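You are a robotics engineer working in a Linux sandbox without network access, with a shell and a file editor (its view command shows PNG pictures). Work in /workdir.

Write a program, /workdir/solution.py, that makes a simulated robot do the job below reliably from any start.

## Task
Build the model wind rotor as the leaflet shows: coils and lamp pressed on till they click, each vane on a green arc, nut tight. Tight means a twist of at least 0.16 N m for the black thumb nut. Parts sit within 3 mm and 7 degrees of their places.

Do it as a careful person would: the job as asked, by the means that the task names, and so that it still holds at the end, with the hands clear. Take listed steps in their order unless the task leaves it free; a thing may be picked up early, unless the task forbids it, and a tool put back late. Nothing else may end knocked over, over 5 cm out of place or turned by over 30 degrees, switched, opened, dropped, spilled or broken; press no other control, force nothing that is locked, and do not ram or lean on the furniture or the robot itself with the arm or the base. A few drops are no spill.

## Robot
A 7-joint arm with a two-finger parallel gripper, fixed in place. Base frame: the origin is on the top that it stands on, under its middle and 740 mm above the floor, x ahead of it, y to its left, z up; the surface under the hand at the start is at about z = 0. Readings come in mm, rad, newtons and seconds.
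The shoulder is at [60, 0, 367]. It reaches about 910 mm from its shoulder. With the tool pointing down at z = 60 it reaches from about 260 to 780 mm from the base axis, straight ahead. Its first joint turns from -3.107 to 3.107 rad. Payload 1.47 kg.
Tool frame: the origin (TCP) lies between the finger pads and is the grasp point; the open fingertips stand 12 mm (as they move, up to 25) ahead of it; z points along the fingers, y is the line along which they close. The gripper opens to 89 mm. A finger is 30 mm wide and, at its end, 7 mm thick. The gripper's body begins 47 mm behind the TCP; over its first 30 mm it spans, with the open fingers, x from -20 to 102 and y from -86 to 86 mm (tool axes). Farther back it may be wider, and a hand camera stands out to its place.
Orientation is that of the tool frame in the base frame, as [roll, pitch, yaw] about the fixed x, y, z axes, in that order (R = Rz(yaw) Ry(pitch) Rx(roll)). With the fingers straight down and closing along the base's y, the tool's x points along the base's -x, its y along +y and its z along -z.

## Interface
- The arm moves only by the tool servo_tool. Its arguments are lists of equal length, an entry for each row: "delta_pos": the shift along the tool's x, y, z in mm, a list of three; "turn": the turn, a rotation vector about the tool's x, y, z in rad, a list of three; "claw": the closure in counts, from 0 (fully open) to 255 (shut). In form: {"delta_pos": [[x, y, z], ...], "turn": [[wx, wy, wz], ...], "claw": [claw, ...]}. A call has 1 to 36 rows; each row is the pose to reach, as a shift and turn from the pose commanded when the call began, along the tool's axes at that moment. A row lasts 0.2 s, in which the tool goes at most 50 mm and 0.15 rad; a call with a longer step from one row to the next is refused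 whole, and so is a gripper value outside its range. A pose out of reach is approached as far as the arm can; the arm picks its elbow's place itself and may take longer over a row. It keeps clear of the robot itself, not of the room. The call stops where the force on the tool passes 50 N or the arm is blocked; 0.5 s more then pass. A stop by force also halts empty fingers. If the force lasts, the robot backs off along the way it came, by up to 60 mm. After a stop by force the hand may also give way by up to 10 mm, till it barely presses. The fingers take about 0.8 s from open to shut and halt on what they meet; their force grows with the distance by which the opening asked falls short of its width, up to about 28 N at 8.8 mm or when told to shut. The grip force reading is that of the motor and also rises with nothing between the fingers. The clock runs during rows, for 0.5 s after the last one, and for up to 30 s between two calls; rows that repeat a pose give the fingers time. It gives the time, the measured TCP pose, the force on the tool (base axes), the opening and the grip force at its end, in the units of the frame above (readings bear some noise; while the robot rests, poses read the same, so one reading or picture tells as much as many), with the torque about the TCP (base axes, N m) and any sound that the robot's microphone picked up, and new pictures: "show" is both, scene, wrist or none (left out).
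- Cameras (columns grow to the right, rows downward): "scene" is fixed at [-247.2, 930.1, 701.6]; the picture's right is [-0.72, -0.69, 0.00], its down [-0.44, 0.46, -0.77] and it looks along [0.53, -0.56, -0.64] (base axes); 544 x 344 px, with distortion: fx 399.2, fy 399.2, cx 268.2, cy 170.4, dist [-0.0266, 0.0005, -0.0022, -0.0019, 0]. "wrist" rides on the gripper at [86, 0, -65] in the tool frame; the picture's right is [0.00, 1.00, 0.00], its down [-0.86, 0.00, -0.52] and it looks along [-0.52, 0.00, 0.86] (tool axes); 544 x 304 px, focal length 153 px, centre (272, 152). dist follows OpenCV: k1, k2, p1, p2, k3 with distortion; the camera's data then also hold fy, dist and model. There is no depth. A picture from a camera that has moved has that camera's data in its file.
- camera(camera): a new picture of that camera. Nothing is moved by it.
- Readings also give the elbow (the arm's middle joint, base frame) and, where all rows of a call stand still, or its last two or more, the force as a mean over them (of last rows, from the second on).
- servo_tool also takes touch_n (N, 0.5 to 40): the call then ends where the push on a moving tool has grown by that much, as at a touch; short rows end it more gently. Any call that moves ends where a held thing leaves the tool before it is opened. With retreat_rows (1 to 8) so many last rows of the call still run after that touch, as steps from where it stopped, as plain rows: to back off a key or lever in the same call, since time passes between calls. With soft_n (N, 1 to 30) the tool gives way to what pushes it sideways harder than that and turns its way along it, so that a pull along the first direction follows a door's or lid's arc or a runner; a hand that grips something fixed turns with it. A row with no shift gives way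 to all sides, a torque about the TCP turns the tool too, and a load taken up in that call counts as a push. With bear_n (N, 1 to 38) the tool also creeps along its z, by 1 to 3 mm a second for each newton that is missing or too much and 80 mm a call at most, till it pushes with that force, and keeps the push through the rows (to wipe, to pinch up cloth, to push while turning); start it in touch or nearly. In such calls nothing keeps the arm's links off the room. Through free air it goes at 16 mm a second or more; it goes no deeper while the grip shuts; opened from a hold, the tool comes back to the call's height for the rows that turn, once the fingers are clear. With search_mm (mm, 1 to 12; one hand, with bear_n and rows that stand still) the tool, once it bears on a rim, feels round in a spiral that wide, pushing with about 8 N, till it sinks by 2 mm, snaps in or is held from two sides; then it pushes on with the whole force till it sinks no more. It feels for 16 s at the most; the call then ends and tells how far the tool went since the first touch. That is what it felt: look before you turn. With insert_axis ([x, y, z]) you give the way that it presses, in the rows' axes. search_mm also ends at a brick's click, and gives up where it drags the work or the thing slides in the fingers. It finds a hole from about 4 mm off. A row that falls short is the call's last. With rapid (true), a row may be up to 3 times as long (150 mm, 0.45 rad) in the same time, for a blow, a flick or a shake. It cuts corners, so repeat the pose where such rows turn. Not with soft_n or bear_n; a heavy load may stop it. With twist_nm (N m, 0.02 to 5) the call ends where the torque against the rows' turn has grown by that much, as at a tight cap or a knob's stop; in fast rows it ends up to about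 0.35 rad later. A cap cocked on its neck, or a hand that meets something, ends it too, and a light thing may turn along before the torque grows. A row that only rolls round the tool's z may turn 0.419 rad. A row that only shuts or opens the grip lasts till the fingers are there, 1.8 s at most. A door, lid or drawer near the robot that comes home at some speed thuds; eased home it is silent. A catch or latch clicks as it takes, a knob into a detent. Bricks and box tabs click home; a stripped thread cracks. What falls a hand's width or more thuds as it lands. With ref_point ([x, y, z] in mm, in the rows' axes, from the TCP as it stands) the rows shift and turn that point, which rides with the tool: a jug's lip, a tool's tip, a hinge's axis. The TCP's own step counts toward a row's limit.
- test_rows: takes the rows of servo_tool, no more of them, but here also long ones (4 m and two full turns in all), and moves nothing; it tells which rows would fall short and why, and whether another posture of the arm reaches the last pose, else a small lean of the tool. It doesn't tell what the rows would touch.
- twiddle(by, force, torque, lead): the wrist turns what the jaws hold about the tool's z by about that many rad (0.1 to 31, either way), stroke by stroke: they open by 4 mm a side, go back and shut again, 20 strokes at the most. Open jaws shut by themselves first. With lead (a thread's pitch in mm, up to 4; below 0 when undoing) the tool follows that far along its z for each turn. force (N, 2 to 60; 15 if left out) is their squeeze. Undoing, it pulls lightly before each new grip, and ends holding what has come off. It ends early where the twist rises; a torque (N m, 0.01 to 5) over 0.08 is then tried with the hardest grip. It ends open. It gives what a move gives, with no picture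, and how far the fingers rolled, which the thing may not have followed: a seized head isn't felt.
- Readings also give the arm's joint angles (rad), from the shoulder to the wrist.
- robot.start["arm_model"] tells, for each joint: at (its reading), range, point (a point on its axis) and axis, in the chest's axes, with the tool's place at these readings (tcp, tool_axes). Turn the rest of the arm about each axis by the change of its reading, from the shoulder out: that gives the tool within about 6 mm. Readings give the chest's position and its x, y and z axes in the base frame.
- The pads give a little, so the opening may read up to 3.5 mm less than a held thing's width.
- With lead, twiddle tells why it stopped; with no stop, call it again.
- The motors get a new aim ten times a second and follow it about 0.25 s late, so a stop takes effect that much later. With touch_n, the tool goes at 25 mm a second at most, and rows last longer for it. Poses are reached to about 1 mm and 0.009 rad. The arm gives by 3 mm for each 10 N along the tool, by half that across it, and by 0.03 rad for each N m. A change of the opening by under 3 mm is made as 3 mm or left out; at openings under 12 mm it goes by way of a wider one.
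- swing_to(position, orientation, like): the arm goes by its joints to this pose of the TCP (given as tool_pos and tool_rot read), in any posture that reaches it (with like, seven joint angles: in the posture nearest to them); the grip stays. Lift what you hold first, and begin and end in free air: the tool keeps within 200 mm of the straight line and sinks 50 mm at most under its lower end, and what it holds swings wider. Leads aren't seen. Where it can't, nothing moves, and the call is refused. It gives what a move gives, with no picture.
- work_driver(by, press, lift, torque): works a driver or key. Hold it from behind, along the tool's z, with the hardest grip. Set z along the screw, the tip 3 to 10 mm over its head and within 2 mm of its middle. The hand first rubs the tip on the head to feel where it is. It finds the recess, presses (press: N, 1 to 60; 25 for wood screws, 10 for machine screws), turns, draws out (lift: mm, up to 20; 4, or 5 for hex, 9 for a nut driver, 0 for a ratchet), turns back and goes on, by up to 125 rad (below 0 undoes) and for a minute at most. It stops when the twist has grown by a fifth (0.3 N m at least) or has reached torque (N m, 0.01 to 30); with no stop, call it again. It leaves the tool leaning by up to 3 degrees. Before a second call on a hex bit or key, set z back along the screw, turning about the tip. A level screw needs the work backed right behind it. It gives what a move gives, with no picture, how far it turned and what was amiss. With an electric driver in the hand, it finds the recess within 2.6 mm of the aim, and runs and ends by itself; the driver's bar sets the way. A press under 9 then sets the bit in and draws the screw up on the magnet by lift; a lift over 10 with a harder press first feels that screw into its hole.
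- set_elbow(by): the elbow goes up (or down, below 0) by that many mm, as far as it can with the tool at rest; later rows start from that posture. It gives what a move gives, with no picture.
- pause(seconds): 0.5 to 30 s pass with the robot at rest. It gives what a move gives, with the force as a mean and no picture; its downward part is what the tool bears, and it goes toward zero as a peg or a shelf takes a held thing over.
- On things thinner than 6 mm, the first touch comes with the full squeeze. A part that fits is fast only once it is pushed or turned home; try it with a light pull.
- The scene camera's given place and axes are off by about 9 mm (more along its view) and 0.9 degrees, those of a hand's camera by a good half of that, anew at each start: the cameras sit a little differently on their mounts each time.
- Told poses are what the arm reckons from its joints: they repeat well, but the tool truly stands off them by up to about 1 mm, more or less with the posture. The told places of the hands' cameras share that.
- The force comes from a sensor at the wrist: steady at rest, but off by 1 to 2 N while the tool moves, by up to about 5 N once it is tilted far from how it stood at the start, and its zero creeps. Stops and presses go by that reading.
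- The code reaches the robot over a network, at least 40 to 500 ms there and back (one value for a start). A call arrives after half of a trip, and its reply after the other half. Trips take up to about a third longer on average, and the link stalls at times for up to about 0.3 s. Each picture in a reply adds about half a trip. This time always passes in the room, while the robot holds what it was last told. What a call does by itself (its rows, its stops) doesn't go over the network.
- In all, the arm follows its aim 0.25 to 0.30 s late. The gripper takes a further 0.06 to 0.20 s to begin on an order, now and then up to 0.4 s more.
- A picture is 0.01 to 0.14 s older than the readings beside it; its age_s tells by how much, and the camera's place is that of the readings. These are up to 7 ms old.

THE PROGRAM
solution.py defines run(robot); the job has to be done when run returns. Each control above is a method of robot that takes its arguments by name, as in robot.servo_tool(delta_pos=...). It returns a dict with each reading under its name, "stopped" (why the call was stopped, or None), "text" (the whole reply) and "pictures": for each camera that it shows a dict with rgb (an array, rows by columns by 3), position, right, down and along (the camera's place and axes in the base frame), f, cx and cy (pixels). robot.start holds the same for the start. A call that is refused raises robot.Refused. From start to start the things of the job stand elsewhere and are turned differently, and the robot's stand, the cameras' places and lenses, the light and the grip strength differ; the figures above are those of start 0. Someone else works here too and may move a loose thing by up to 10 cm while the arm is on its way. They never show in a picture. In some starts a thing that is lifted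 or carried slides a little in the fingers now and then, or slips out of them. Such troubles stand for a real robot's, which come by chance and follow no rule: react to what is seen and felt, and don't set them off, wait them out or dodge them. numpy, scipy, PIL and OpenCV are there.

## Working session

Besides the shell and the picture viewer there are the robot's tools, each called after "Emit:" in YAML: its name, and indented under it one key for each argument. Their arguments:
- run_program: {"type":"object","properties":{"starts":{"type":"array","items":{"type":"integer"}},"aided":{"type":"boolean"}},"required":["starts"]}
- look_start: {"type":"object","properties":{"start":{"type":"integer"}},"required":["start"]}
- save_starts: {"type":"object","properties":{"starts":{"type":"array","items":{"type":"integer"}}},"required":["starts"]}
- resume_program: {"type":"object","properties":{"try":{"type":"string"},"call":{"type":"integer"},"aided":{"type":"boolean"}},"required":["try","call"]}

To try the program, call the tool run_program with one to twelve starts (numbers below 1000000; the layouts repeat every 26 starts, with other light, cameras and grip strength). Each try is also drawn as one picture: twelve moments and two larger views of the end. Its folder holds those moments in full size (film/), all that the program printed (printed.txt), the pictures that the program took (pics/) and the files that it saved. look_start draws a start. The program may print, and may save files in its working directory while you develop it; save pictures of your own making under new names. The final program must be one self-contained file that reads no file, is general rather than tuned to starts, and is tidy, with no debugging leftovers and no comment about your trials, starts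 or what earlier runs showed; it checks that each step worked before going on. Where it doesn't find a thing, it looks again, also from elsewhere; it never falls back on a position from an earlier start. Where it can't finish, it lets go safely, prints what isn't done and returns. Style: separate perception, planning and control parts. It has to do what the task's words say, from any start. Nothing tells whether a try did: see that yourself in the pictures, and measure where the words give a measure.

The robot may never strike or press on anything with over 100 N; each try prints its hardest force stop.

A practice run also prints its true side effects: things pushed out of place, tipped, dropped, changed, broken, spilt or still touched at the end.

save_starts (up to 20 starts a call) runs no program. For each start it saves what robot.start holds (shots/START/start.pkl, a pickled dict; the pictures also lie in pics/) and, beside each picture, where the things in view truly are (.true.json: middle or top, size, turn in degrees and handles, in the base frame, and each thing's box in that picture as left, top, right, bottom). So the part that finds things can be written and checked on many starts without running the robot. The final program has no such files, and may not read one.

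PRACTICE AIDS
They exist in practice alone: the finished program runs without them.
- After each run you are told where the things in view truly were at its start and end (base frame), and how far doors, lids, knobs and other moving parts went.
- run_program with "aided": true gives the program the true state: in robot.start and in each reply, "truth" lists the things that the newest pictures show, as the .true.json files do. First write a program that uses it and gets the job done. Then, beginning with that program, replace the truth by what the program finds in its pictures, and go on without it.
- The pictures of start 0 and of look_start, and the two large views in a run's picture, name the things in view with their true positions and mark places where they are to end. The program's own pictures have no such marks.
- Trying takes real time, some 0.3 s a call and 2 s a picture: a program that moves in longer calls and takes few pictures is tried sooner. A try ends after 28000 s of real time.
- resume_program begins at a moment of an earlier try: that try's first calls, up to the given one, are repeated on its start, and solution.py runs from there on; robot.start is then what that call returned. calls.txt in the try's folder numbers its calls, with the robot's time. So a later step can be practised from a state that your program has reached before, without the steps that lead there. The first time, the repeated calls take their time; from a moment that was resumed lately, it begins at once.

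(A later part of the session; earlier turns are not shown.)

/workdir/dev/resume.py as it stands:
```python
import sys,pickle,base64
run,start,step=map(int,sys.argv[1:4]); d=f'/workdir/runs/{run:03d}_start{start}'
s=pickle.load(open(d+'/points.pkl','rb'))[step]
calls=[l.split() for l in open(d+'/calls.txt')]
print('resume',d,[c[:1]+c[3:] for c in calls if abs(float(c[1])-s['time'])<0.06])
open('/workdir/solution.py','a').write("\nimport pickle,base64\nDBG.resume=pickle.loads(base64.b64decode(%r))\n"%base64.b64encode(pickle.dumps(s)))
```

```bash
cd /workdir && wc -l src/*.py && cat build.sh
```

```text
Stand (same in base frame at all starts): x -125..145, y -125..215, z 60..100; pole (-85,170) r32. Shelf: underside z~650, front edge 80 in front of leaflet foot.
## Design
a_geometry, b_parts (Shape models), c_perception (View, Chart=top-down multi-view map + template match, contour fit), d_planning (analytic IK j3=0, clearance, route), e_control (Arm), f_task. Lines with '#DBG' are stripped for the final build.
Looks with vertical tool (wide FOV), pre-grasp picture verifies, in-hand picture detects slides. Lamp: tilted grasp straight onto its pin, release, press w/ shut fingers. relocate() when no feasible grasp.
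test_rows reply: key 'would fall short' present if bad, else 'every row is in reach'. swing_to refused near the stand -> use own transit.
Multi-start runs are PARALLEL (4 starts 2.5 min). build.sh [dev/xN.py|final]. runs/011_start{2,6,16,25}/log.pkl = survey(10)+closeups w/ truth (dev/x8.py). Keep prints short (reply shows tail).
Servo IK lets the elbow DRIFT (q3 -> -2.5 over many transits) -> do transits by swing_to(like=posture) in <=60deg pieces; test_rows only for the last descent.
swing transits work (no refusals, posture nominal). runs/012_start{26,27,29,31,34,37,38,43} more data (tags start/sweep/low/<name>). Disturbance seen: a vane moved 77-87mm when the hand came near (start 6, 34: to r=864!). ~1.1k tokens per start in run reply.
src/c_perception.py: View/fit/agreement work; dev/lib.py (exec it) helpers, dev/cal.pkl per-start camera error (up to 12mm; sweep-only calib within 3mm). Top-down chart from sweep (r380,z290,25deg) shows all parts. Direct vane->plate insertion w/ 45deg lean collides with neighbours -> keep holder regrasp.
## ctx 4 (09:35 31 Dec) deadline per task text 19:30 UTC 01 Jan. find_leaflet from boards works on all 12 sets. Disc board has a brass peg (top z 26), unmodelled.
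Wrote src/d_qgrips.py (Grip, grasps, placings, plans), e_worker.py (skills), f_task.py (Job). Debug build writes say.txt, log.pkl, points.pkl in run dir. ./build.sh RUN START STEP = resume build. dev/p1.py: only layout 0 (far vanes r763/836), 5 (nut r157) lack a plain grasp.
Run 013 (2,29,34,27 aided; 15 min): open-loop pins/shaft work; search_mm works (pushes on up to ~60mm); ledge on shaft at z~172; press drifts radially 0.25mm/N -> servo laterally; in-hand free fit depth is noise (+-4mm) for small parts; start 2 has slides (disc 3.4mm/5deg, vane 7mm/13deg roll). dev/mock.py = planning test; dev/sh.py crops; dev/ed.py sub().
  177 src/a_geometry.py
  210 src/b_parts.py
  165 src/c_perception.py
  217 src/c_search.py
  155 src/d_planning.py
  186 src/d_qgrips.py
   56 src/dbg.py
  114 src/e_control.py
  220 src/e_worker.py
  199 src/f_task.py
 1699 total
#!/bin/bash
# build.sh : debug build;  build.sh RUN START STEP : resume build (prints the call number);  build.sh final
cd /workdir
L="src/a_geometry.py src/dbg.py $(ls src/[b-z]_*.py)"
if [ "$1" = final ]; then cat ${L/src\/dbg.py/} | grep -v '#DBG' | sed 's/ if not DBG.resume else None//' > solution.py
else cat $L > solution.py
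  if [ -n "$3" ]; then python3 dev/resume.py "$@"; fi
fi
python3 -c "import solution" && wc -l solution.py
```

```bash
cd /workdir && cat src/a_geometry.py src/dbg.py src/b_parts.py
```

```text
import functools
import heapq
import itertools
import math

import cv2
import numpy as np
from scipy import ndimage
from scipy.optimize import linear_sum_assignment
from scipy.spatial.transform import Rotation

# ======================================================================================
# Geometry (mm and rad; a pose is a 4 x 4 matrix)
# ======================================================================================

EX, EY, EZ = np.eye(3)
DEG = math.pi / 180


def norm(v):
    return np.linalg.norm(v, axis=-1)


def unit(v):
    v = np.asarray(v, float)
    return v / np.maximum(norm(v), 1e-12)[..., None]


def wrap(angle, period=2 * math.pi):
    return (angle + period / 2) % period - period / 2


def heading(angle):
    return np.stack([np.cos(angle), np.sin(angle), np.zeros_like(angle)], -1)


def azimuth(v):
    return math.atan2(v[1], v[0])


def angle_between(a, b):
    return math.acos(np.clip(unit(a) @ unit(b), -1, 1))


def rotation(vector):
    return cv2.Rodrigues(np.asarray(vector, float))[0]


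def rotvec(matrix):
    return Rotation.from_matrix(matrix[:3, :3]).as_rotvec()


def axes_from(z, x):
    z = unit(z)
    x = unit(x - z * (z @ x))
    return np.column_stack([x, np.cross(z, x), z])


def make_pose(position=(0, 0, 0), axes=None):
    pose = np.eye(4)
    pose[:3, 3] = position
    if axes is not None:
        pose[:3, :3] = axes[:3, :3]
    return pose


def flat_pose(position, yaw=0.0):
    return make_pose(position, rotation(EZ * yaw))


def spin(vector):
    return make_pose(axes=rotation(vector))


def inverse(pose):
    return make_pose(-pose[:3, :3].T @ pose[:3, 3], pose[:3, :3].T)


def carry(pose, points):
    return np.asarray(points, float) @ pose[:3, :3].T + pose[:3, 3]


def place_of(pose):
    return pose[:3, 3].copy()


def yaw_of(pose):
    return azimuth(pose[:3, 0])


def shifted(pose, shift):
    return make_pose(pose[:3, 3] + shift, pose)


def turned(pose, vector, about):
    turn = rotation(vector)
    return make_pose(about + turn @ (pose[:3, 3] - about), turn @ pose[:3, :3])


def at_height(point, z):
    return np.array([point[0], point[1], z], float)


def apart(a, b):
    """Distance between points as seen from above."""
    return norm(np.asarray(a)[..., :2] - np.asarray(b)[..., :2])


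def blend(a, b, share):
    turn = rotation(rotvec(b[:3, :3] @ a[:3, :3].T) * share)
    return make_pose(a[:3, 3] + (b[:3, 3] - a[:3, 3]) * share, turn @ a[:3, :3])


def difference(a, b):
    """How far apart two poses are, in mm and in rad."""
    return norm(a[:3, 3] - b[:3, 3]), math.acos(np.clip(((a[:3, :3] * b[:3, :3]).sum() - 1) / 2, -1, 1))


def steps(a, b, length, turn):
    """Poses on the straight way from a to b, without a."""
    shift, angle = difference(a, b)
    count = max(1, math.ceil(max(shift / length, angle / turn)))
    return [blend(a, b, (k + 1) / count) for k in range(count)]


class Box:
    """A solid block."""

    def __init__(self, low, high, frame=np.eye(4)):
        self.low, self.high = np.minimum(low, high) * 1.0, np.maximum(low, high) * 1.0
        self.frame, self.into = frame, inverse(frame)

    def skeleton(self):
        ends, points = list(zip(self.low, self.high)), []
        for axis, (low, high) in enumerate(ends):
            along = np.linspace(low, high, min(10, 2 + int((high - low) / 6)))
            points += itertools.product(*ends[:axis], along, *ends[axis + 1:])
        return carry(self.frame, np.unique(points, axis=0))

    def hides(self, points, eye, skin):
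        start = carry(self.into, points)
        way = carry(self.into, eye) - start + 1e-9
        a, b = (self.low + skin - start) / way, (self.high - skin - start) / way
        return np.minimum(a, b).max(1).clip(0) < np.maximum(a, b).min(1).clip(None, 1)

    def distance(self, points):
        local = carry(self.into, points)
        out = np.maximum(self.low - local, local - self.high)
        return norm(out.clip(0)) + out.max(-1).clip(None, 0)


class Rod:
    """A solid cylinder along z."""

    def __init__(self, radius, low, high, at=(0, 0)):
        self.radius, self.low, self.high, self.at = radius, low, high, np.array(at[:2], float)

    def skeleton(self):
        around = np.linspace(0, 2 * math.pi, int(np.clip(self.radius, 3, 32)), endpoint=False)
        levels = np.linspace(self.low, self.high, min(20, 2 + int((self.high - self.low) / 10)))
        return np.concatenate([heading(around) * self.radius + at_height(self.at, z) for z in levels])

    def hides(self, points, eye, skin):
        start, way = points[:, :2] - self.at, eye - points + 1e-9
        a, b = (way[:, :2] ** 2).sum(1), (start * way[:, :2]).sum(1)
        root = np.sqrt((b * b - a * ((start ** 2).sum(1) - (self.radius - skin) ** 2)).clip(0))
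        low = (self.low + skin - points[:, 2]) / way[:, 2]
        high = (self.high - skin - points[:, 2]) / way[:, 2]
        enter = np.maximum((-b - root) / a, np.minimum(low, high)).clip(0)
        return enter < np.minimum((root - b) / a, np.maximum(low, high)).clip(None, 1)

    def distance(self, points):
        z = points[..., 2]
        out = np.stack([apart(points, self.at) - self.radius, np.maximum(self.low - z, z - self.high)], -1)
        return norm(out.clip(0)) + out.max(-1).clip(None, 0)




class DBG:  #DBG
    log, tag, time, truth, stock, resume, points, lines = [], '', 0, None, [], None, {}, []  #DBG
    @staticmethod  #DBG
    def reply(r):  #DBG
        keys = ('time', 'tool_', 'ft_', 'torque', 'opening', 'gripper_f', 'joint', 'elbow', 'chest', 'mean f', 'stops so')  #DBG
        DBG.time = r.get('time', 0)  #DBG
        extra = [l[:330] for l in r.get('text', '').split('\n') if l and not l.startswith(keys) and 'as was asked' not in l]  #DBG
        if extra: DBG.say('    >', extra)  #DBG
    @staticmethod  #DBG
    def picture(arm, r):  #DBG
        pic = dict(r['pictures']['wrist']); DBG.truth = r.get('truth')  #DBG
        pic.update(tag=DBG.tag, pose=arm.pose, q=arm.joints, opening=arm.opening, truth=r.get('truth'), time=DBG.time, step=max(DBG.points, default=0)); DBG.log.append(pic)  #DBG
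    @staticmethod  #DBG
    def note(**k):  #DBG
        if DBG.log: DBG.log[-1].update(k)  #DBG
    @staticmethod  #DBG
    def error(thing):  #DBG
        key = {'vane': 'rotor vane', 'white plate': 'white', 'green plate': 'green'}.get(thing.shape.name, thing.shape.name)  #DBG
        t = min([t for t in DBG.truth or [] if key in t['name']], key=lambda t: norm(thing.middle - t['centre']), default=None)  #DBG
        if not t: return ''  #DBG
        per = {'vane': 180, 'base': 360, 'white plate': 90, 'green plate': 90, 'magnet disc': 90}.get(thing.shape.name)  #DBG
        return 'ERR%s' % np.round(thing.middle - t['centre'], 1) + (' yaw %.1f' % wrap(yaw_of(thing.pose) / DEG - t['yaw'], per) if per else '') + ' tilt %d' % t['tilt']  #DBG
    @staticmethod  #DBG
    def nearest(sc, pose, op, load=None, ign=()):  #DBG
        if posture(pose) is None: return 'ik'  #DBG
        bodies = [Thing(hand_shape(round(op)), pose)] + ([Thing(load.shape, pose @ load.pose)] if load else [])  #DBG
        g = min((h.gap(t, 30), h.shape.name[:1] + '-' + t.shape.name[:6]) for t in sc.things if t not in ign for h in bodies); c = sc.clearance(pose, op, load, 30, ign)  #DBG
        return 'ok' if c >= 30 else 'arm %.0f' % c if c < g[0] - .1 and g[0] > 0 else '%s %.1f' % (g[1], g[0])  #DBG
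    @staticmethod  #DBG
    def why(sc, a, b, op, load):  #DBG
        return [([int(p[2, 3]) for _, p in sc.exits(x, op, load)] or [DBG.nearest(sc, p, op, load) for p in column(x, (0, 23, 45, 90))], posture(x)) for x in (a, b)]  #DBG
    @staticmethod  #DBG
    def say(*a):  #DBG
        DBG.lines.append(' '.join(' '.join(str(np.round(x, 2) if isinstance(x, (float, np.floating)) else np.round(x, 1) if isinstance(x, np.ndarray) else x).split()) for x in (DBG.time, '#%d' % (len(DBG.log) - 1)) + a))  #DBG
    @staticmethod  #DBG
    def checkpoint(job, k, name):  #DBG
        import copy; DBG.say('=====', k, name)  #DBG
        DBG.points[k] = copy.deepcopy(dict(step=k, time=DBG.time, camera=vars(job.camera), claw=job.arm.claw, aim=job.arm.aim, things=[dict(vars(t), shape=t.shape.name) for t in job.scene.things[2:]]))  #DBG
    @staticmethod  #DBG
    def restore(job):  #DBG
        s = DBG.resume  #DBG
        if not s: return 0  #DBG
        job.camera = Camera.__new__(Camera); vars(job.camera).update(s['camera']); job.arm.claw, job.arm.aim = s['claw'], s['aim']  #DBG
        job.scene = DBG.scene(s)  #DBG
        return s['step']  #DBG
    @staticmethod  #DBG
    def scene(s):  #DBG
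        scene = Scene(); names = {v.name: v for v in list(globals().values()) if isinstance(v, Shape)}  #DBG
        for t in s['things']: scene.things.append(Thing(None, None)); vars(scene.things[-1]).update(t, shape=names[t['shape']])  #DBG
        return scene  #DBG
    @staticmethod  #DBG
    def save():  #DBG
        import pickle; pickle.dump(DBG.log, open('log.pkl', 'wb')); pickle.dump(DBG.points, open('points.pkl', 'wb')); open('say.txt', 'w').write('\n'.join(DBG.lines) + '\n')  #DBG
np.set_printoptions(precision=2, suppress=True, linewidth=170)  #DBG


# ======================================================================================
# Models of the kit's parts, the furniture and the hand
# ======================================================================================

ANY, DARK, LIGHT, GREEN = range(4)  # what tells the inner side of an edge from the outer


class Edge:
    """A crease or a printed line: points, their tangents and the ways that lead outward."""

    def __init__(self, points, tangents, outward, cue):
        self.rows, self.cue = np.stack(np.broadcast_arrays(points, tangents, outward), 1), cue

    def seen_from(self, eye):
        return self.rows


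class Flank:
    """The outlines of a cone with foot and head at (radius, z), where its normal's y exceeds facing."""

    def __init__(self, foot, head, at=(0, 0), cue=ANY, facing=-2.0):
        foot, head = np.array(foot, float), np.array(head, float)
        self.profile = foot + np.outer(shares(norm(head - foot) / 3), head - foot)
        self.slope, self.at, self.cue, self.facing = unit(head - foot), at_height(at, 0), cue, facing

    def seen_from(self, eye):
        eye = eye - self.at
        (radius, z), (dr, dz) = self.profile[0], self.slope
        cosine = (radius * dz - (z - eye[2]) * dr) / (dz * max(norm(eye[:2]), 1e-6))
        sides = [np.zeros((0, 3, 3))]
        for sign in (-1, 1) if abs(cosine) < 1 else ():
            out = heading(azimuth(eye) + sign * math.acos(cosine))
            points = self.at + np.outer(self.profile[:, 0], out) + np.outer(self.profile[:, 1], EZ)
            if out[1] > self.facing:
                sides.append(np.stack(np.broadcast_arrays(points, out * dr + EZ * dz, out * dz - EZ * dr), 1))
        return np.concatenate(sides)


def shares(count):
    count = max(2, int(count))
    return (np.arange(count) + 0.5) / count


def circle(radius, z, at=(0, 0), cue=ANY):
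    out = heading(2 * math.pi * shares(np.clip(2.4 * radius, 12, 72)))
    return Edge(out * radius + at_height(at, z), np.cross(EZ, out), out, cue)


def line(a, b, outward, cue=ANY):
    a, b = np.array(a, float), np.array(b, float)
    return Edge(a + np.outer(shares(min(norm(b - a) / 2.5, 30)), b - a), unit(b - a), outward, cue)


def rectangle(x, y, z, cue=ANY):
    return [edge for s in (1, -1) for edge in (line((s * x, 2 - y, z), (s * x, y - 2, z), s * EX, cue),
                                               line((2 - x, s * y, z), (x - 2, s * y, z), s * EY, cue))]


class Shape:
    """The solids that a thing is made of and the edges that it shows, in its own frame."""

    def __init__(self, name, solids, edges=()):
        self.name, self.solids, self.edges = name, solids, edges
        skeletons = [solid.skeleton() for solid in solids]
        self.points = np.concatenate(skeletons)
        self.lows, self.highs = np.swapaxes([(points.min(0) - 2, points.max(0) + 2) for points in skeletons], 0, 1)
        self.bounds = Box(self.points.min(0), self.points.max(0))
        self.middle = (self.bounds.low + self.bounds.high) / 2
        self.size = norm(self.points - self.middle).max()
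        self.radius, self.height = norm(self.points[:, :2]).max(), self.bounds.high[2]

    def hides(self, points, eye, skin=0.25):
        return np.any([solid.hides(points, eye, skin) for solid in self.solids], 0)

    def distance(self, points, limit):
        points = points[((points > self.bounds.low - limit) & (points < self.bounds.high + limit)).all(1)]
        if not len(points):
            return limit
        near = ((points.max(0) > self.lows - limit) & (points.min(0) < self.highs + limit)).all(1)
        return min([limit] + [solid.distance(points).min() for solid in itertools.compress(self.solids, near)])


class Thing:
    """A shape at a pose."""

    def __init__(self, shape, pose):
        self.shape, self.pose, self.built_in = shape, pose, False

    @property
    def middle(self):
        return carry(self.pose, self.shape.middle)

    @property
    def upright(self):
        return abs(self.pose[2, 2]) > 0.9

    def gap(self, other, limit):
        """The least distance to another thing, or the limit if that is less."""
        if math.dist(self.middle, other.middle) > self.shape.size + other.shape.size + limit:
            return limit
        mine = inverse(other.pose) @ self.pose
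        limit = other.shape.distance(carry(mine, self.shape.points), limit)
        return self.shape.distance(carry(inverse(mine), other.shape.points), limit) if limit > 0 else limit


def ring(name, radius, height, bore):
    edges = [circle(radius, height), circle(bore, height), circle(radius, 0), circle(bore, 0),
             Flank((radius, 1), (radius, height - 1))]
    return Shape(name, [Rod(radius, 0, height)], edges)


def plate_holes():
    return [circle(3.15, PLATE, heading(k * math.pi / 2) * (SLOT + s * POST)) for k in range(4) for s in (1, -1)]


def base_shape():
    solids = [Box((-100, -75, 0), (100, 75, BASE_TOP)), Rod(3.8, BASE_TOP, SHAFT_TOP)]
    edges = rectangle(100, 75, BASE_TOP - 2) + [Flank((3.8, BASE_TOP + 3), (3.8, SHAFT_TOP - 3)), circle(3.1, SHAFT_TOP)]
    for pin in COIL_PINS + [LAMP_PIN]:
        solids.append(Rod(3, BASE_TOP, PIN_TOP, pin))
        edges.append(Flank((3.3, BASE_TOP + 1), (3.0, PIN_TOP - 3), pin))
    return Shape("base", solids, edges)


def vane_shape():
    """Two posts with a pin at each end, and a bent wall between them that bulges toward y."""
    bend, centre = 18.0, np.array([0, VANE_APEX - 18.0, 0])
    solids = [Box((bend - 2.2, -4, -VANE_END), (bend - 0.3, 4, VANE_END), flat_pose(centre, math.pi / 2 + angle))
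              for angle in np.linspace(-0.92, 0.92, 5)]
    edges = [Flank((bend, 2 - VANE_END), (bend, VANE_END - 2), centre, GREEN, facing=0.35)]
    wall, around = heading(math.pi / 2 + np.linspace(-1.1, 1.1, 14)), heading(2 * math.pi * shares(10))
    for end, radius in itertools.product((EZ, -EZ), (bend, bend - 2)):
        edges.append(Edge(centre + wall * radius + end * VANE_END, np.cross(EZ, wall), end, GREEN))
    for post in (POST * EX, -POST * EX):
        solids += [Rod(POST_RADIUS, -VANE_END, VANE_END, post), Rod(2.5, -VANE_TIP, VANE_TIP, post)]
        edges.append(Flank((POST_RADIUS, 2 - VANE_END), (POST_RADIUS, VANE_END - 2), post, GREEN))
        for s in (1, -1):
            edges.append(Edge(post + around * POST_RADIUS + s * EZ * VANE_END, np.cross(EZ, around), s * EZ, GREEN))
            edges.append(Flank((2.7, s * (VANE_END + 2.2) - 2), (2.7, s * (VANE_END + 2.2) + 2), post, GREEN))
    return Shape("vane", solids, edges)


def board_shape(name, holders):
    x, y = 135, 155.3
    solids = [Box((-x, -y, 0), (x, y, BOARD_TOP))]
    for s in (1, -1):
        solids += [Box((s * x, -y, 0), (s * (x - 3.8), y, 10)), Box((-x, s * y, 0), (x, s * (y - 3.8), 10))]
    solids += [Box((-28.3, -10.2, -9), (28.3, 22.3, 0), make_pose(holder)) for holder in holders]
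    holes = [circle(3.4, holder[2], holder + s * POST * EX, DARK) for holder in holders for s in (1, -1)]
    return Shape(name, solids, rectangle(x, y, 10) + holes)


def leaflet_shapes():
    """A card that leans back from its foot, toward y; and the room round it and up to the wall, to be kept out of."""
    face = make_pose((0, 0, 5.7), rotation(EX * 60.3 * DEG))
    edges = [line(*carry(face, [(s * 211, 5, 0), (s * 211, 150, 0)]), s * EX, LIGHT) for s in (1, -1)]
    edges.append(line(*carry(face, [(-205, 0, 0), (205, 0, 0)]), -EY, LIGHT))
    return (Shape("leaflet", [Box((-211, 0, -6), (211, 301, 0), face)], edges),
            Shape("backdrop", [Box((-222, 10, -60), (222, 312, 8), face), Box((-900, 180, 0), (900, 600, 600))]))


def finger_tip(opening):
    """How far ahead of the TCP the fingers end."""
    return math.sqrt(55 ** 2 - (opening / 2 - 8.9) ** 2) - 29.5


@functools.lru_cache(maxsize=None)
def hand_shape(opening, whole=True):
    """The whole hand, or what its own camera sees of it."""
    half, tip = opening / 2, finger_tip(opening)
    solids = [Box((-20, -50, -125), (30, 50, -47))]
    if whole:
        solids += [Rod(44, -250, -125), Box((-58, -19, -117), (-20, 19, -78)), Box((-38, -45, -125), (38, 45, -77)),
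                   Box((73, -15, -97), (102, 15, -62)), Box((30, -15, -130), (90, 15, -90))]
    for s in (1, -1):
        solids += [Box((-15, s * half, tip - 10), (15, s * (half + 7), tip)),
                   Box((-15, s * half, tip - 40), (15, s * (half + 13), tip - 10)),
                   Box((-15, s * (half + 2), tip - 58), (15, s * (half + 26), tip - 40)),
                   Box((-15, s * (half + 2), -95), (15, s * (half + 42), tip - 58))]
    return Shape("hand", solids)


BASE_TOP, PIN_TOP, SHAFT_TOP, BOARD_TOP, PLATE = 22.0, 35.0, 185.0, 6.0, 6.0
SLOT, POST, POST_RADIUS, VANE_APEX, VANE_END, VANE_TIP = 46.0, 17.0, 4.4, 15.2, 43.0, 48.6
COIL_PINS = [np.array([26.3 * a, 26.3 * b, BASE_TOP]) for a in (1, -1) for b in (1, -1)]
LAMP_PIN = np.array([80.6, -56.2, BASE_TOP])
HOLDERS = [np.array([x, y, 14.7]) for x in (60, -60) for y in (25, 95)]

BASE, VANE = base_shape(), vane_shape()
VANE_HOLES = Shape("holes", [Box((-25, -8, -VANE_TIP), (25, 8, -VANE_END))], [circle(3.3, -VANE_END, s * POST * EX, DARK) for s in (1, -1)])
COIL, BEARING, TUBE = ring("coil", 12.9, 18, 4.9), ring("bearing", 10.8, 21, 4.75), ring("spacer tube", 8.8, 71, 4.5)
COLLAR, NUT = ring("collar", 10.8, 9, 4.7), ring("thumb nut", 14.8, 15, 4.25)
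LAMP = Shape("lamp", [Rod(10.7, 0, 14.5), Rod(9.2, 14.5, 25.5), Rod(5.4, 25.5, 32)],
             [circle(10.7, 0), circle(4, 0), circle(10.7, 14.5), circle(5.4, 32), Flank((10.7, 1), (10.7, 14)),
              Flank((9.6, 15.5), (9.2, 25.5)), Flank((9.2, 26), (5.4, 32))])
DISC = Shape("magnet disc", [Rod(52, 0, 8), Box((-11.1, -11.1, 8), (11.1, 11.1, 28))],
             [circle(52, 8), circle(4.2, 28)] + rectangle(11.1, 11.1, 28)
             + [circle(9.4, 8.6, heading((k + 0.5) * math.pi / 4) * 37) for k in range(8)])
WHITE_PLATE = Shape("white plate", [Rod(72, 0, PLATE), Box((-15.9, -15.9, PLATE), (15.9, 15.9, 18))],
                    [circle(72.3, PLATE)] + rectangle(15.9, 15.9, 18) + rectangle(11.4, 11.4, 18) + plate_holes())
GREEN_PLATE = Shape("green plate", [Rod(72, 0, PLATE), Rod(13.8, PLATE, 18)],
                    [circle(72, PLATE), circle(13.8, 18), circle(4.45, 18)] + plate_holes())
VANE_BOARD, DISC_BOARD = board_shape("vane board", HOLDERS), board_shape("disc board", [])
LEAFLET, BACKDROP = leaflet_shapes()
ELBOW_ROOM = Shape("room for the fingers", [Rod(36, 1.5, 30)])
TABLE = Shape("table", [Box((-2000, -2000, -100), (2000, 2000, 0))])
STAND = Shape("robot's stand", [Box((-125, -125, 58), (145, 215, 100)), Box((-125, -70, 0), (90, 160, 58)),
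                                Rod(32, 100, 900, (-85, 170))])
```

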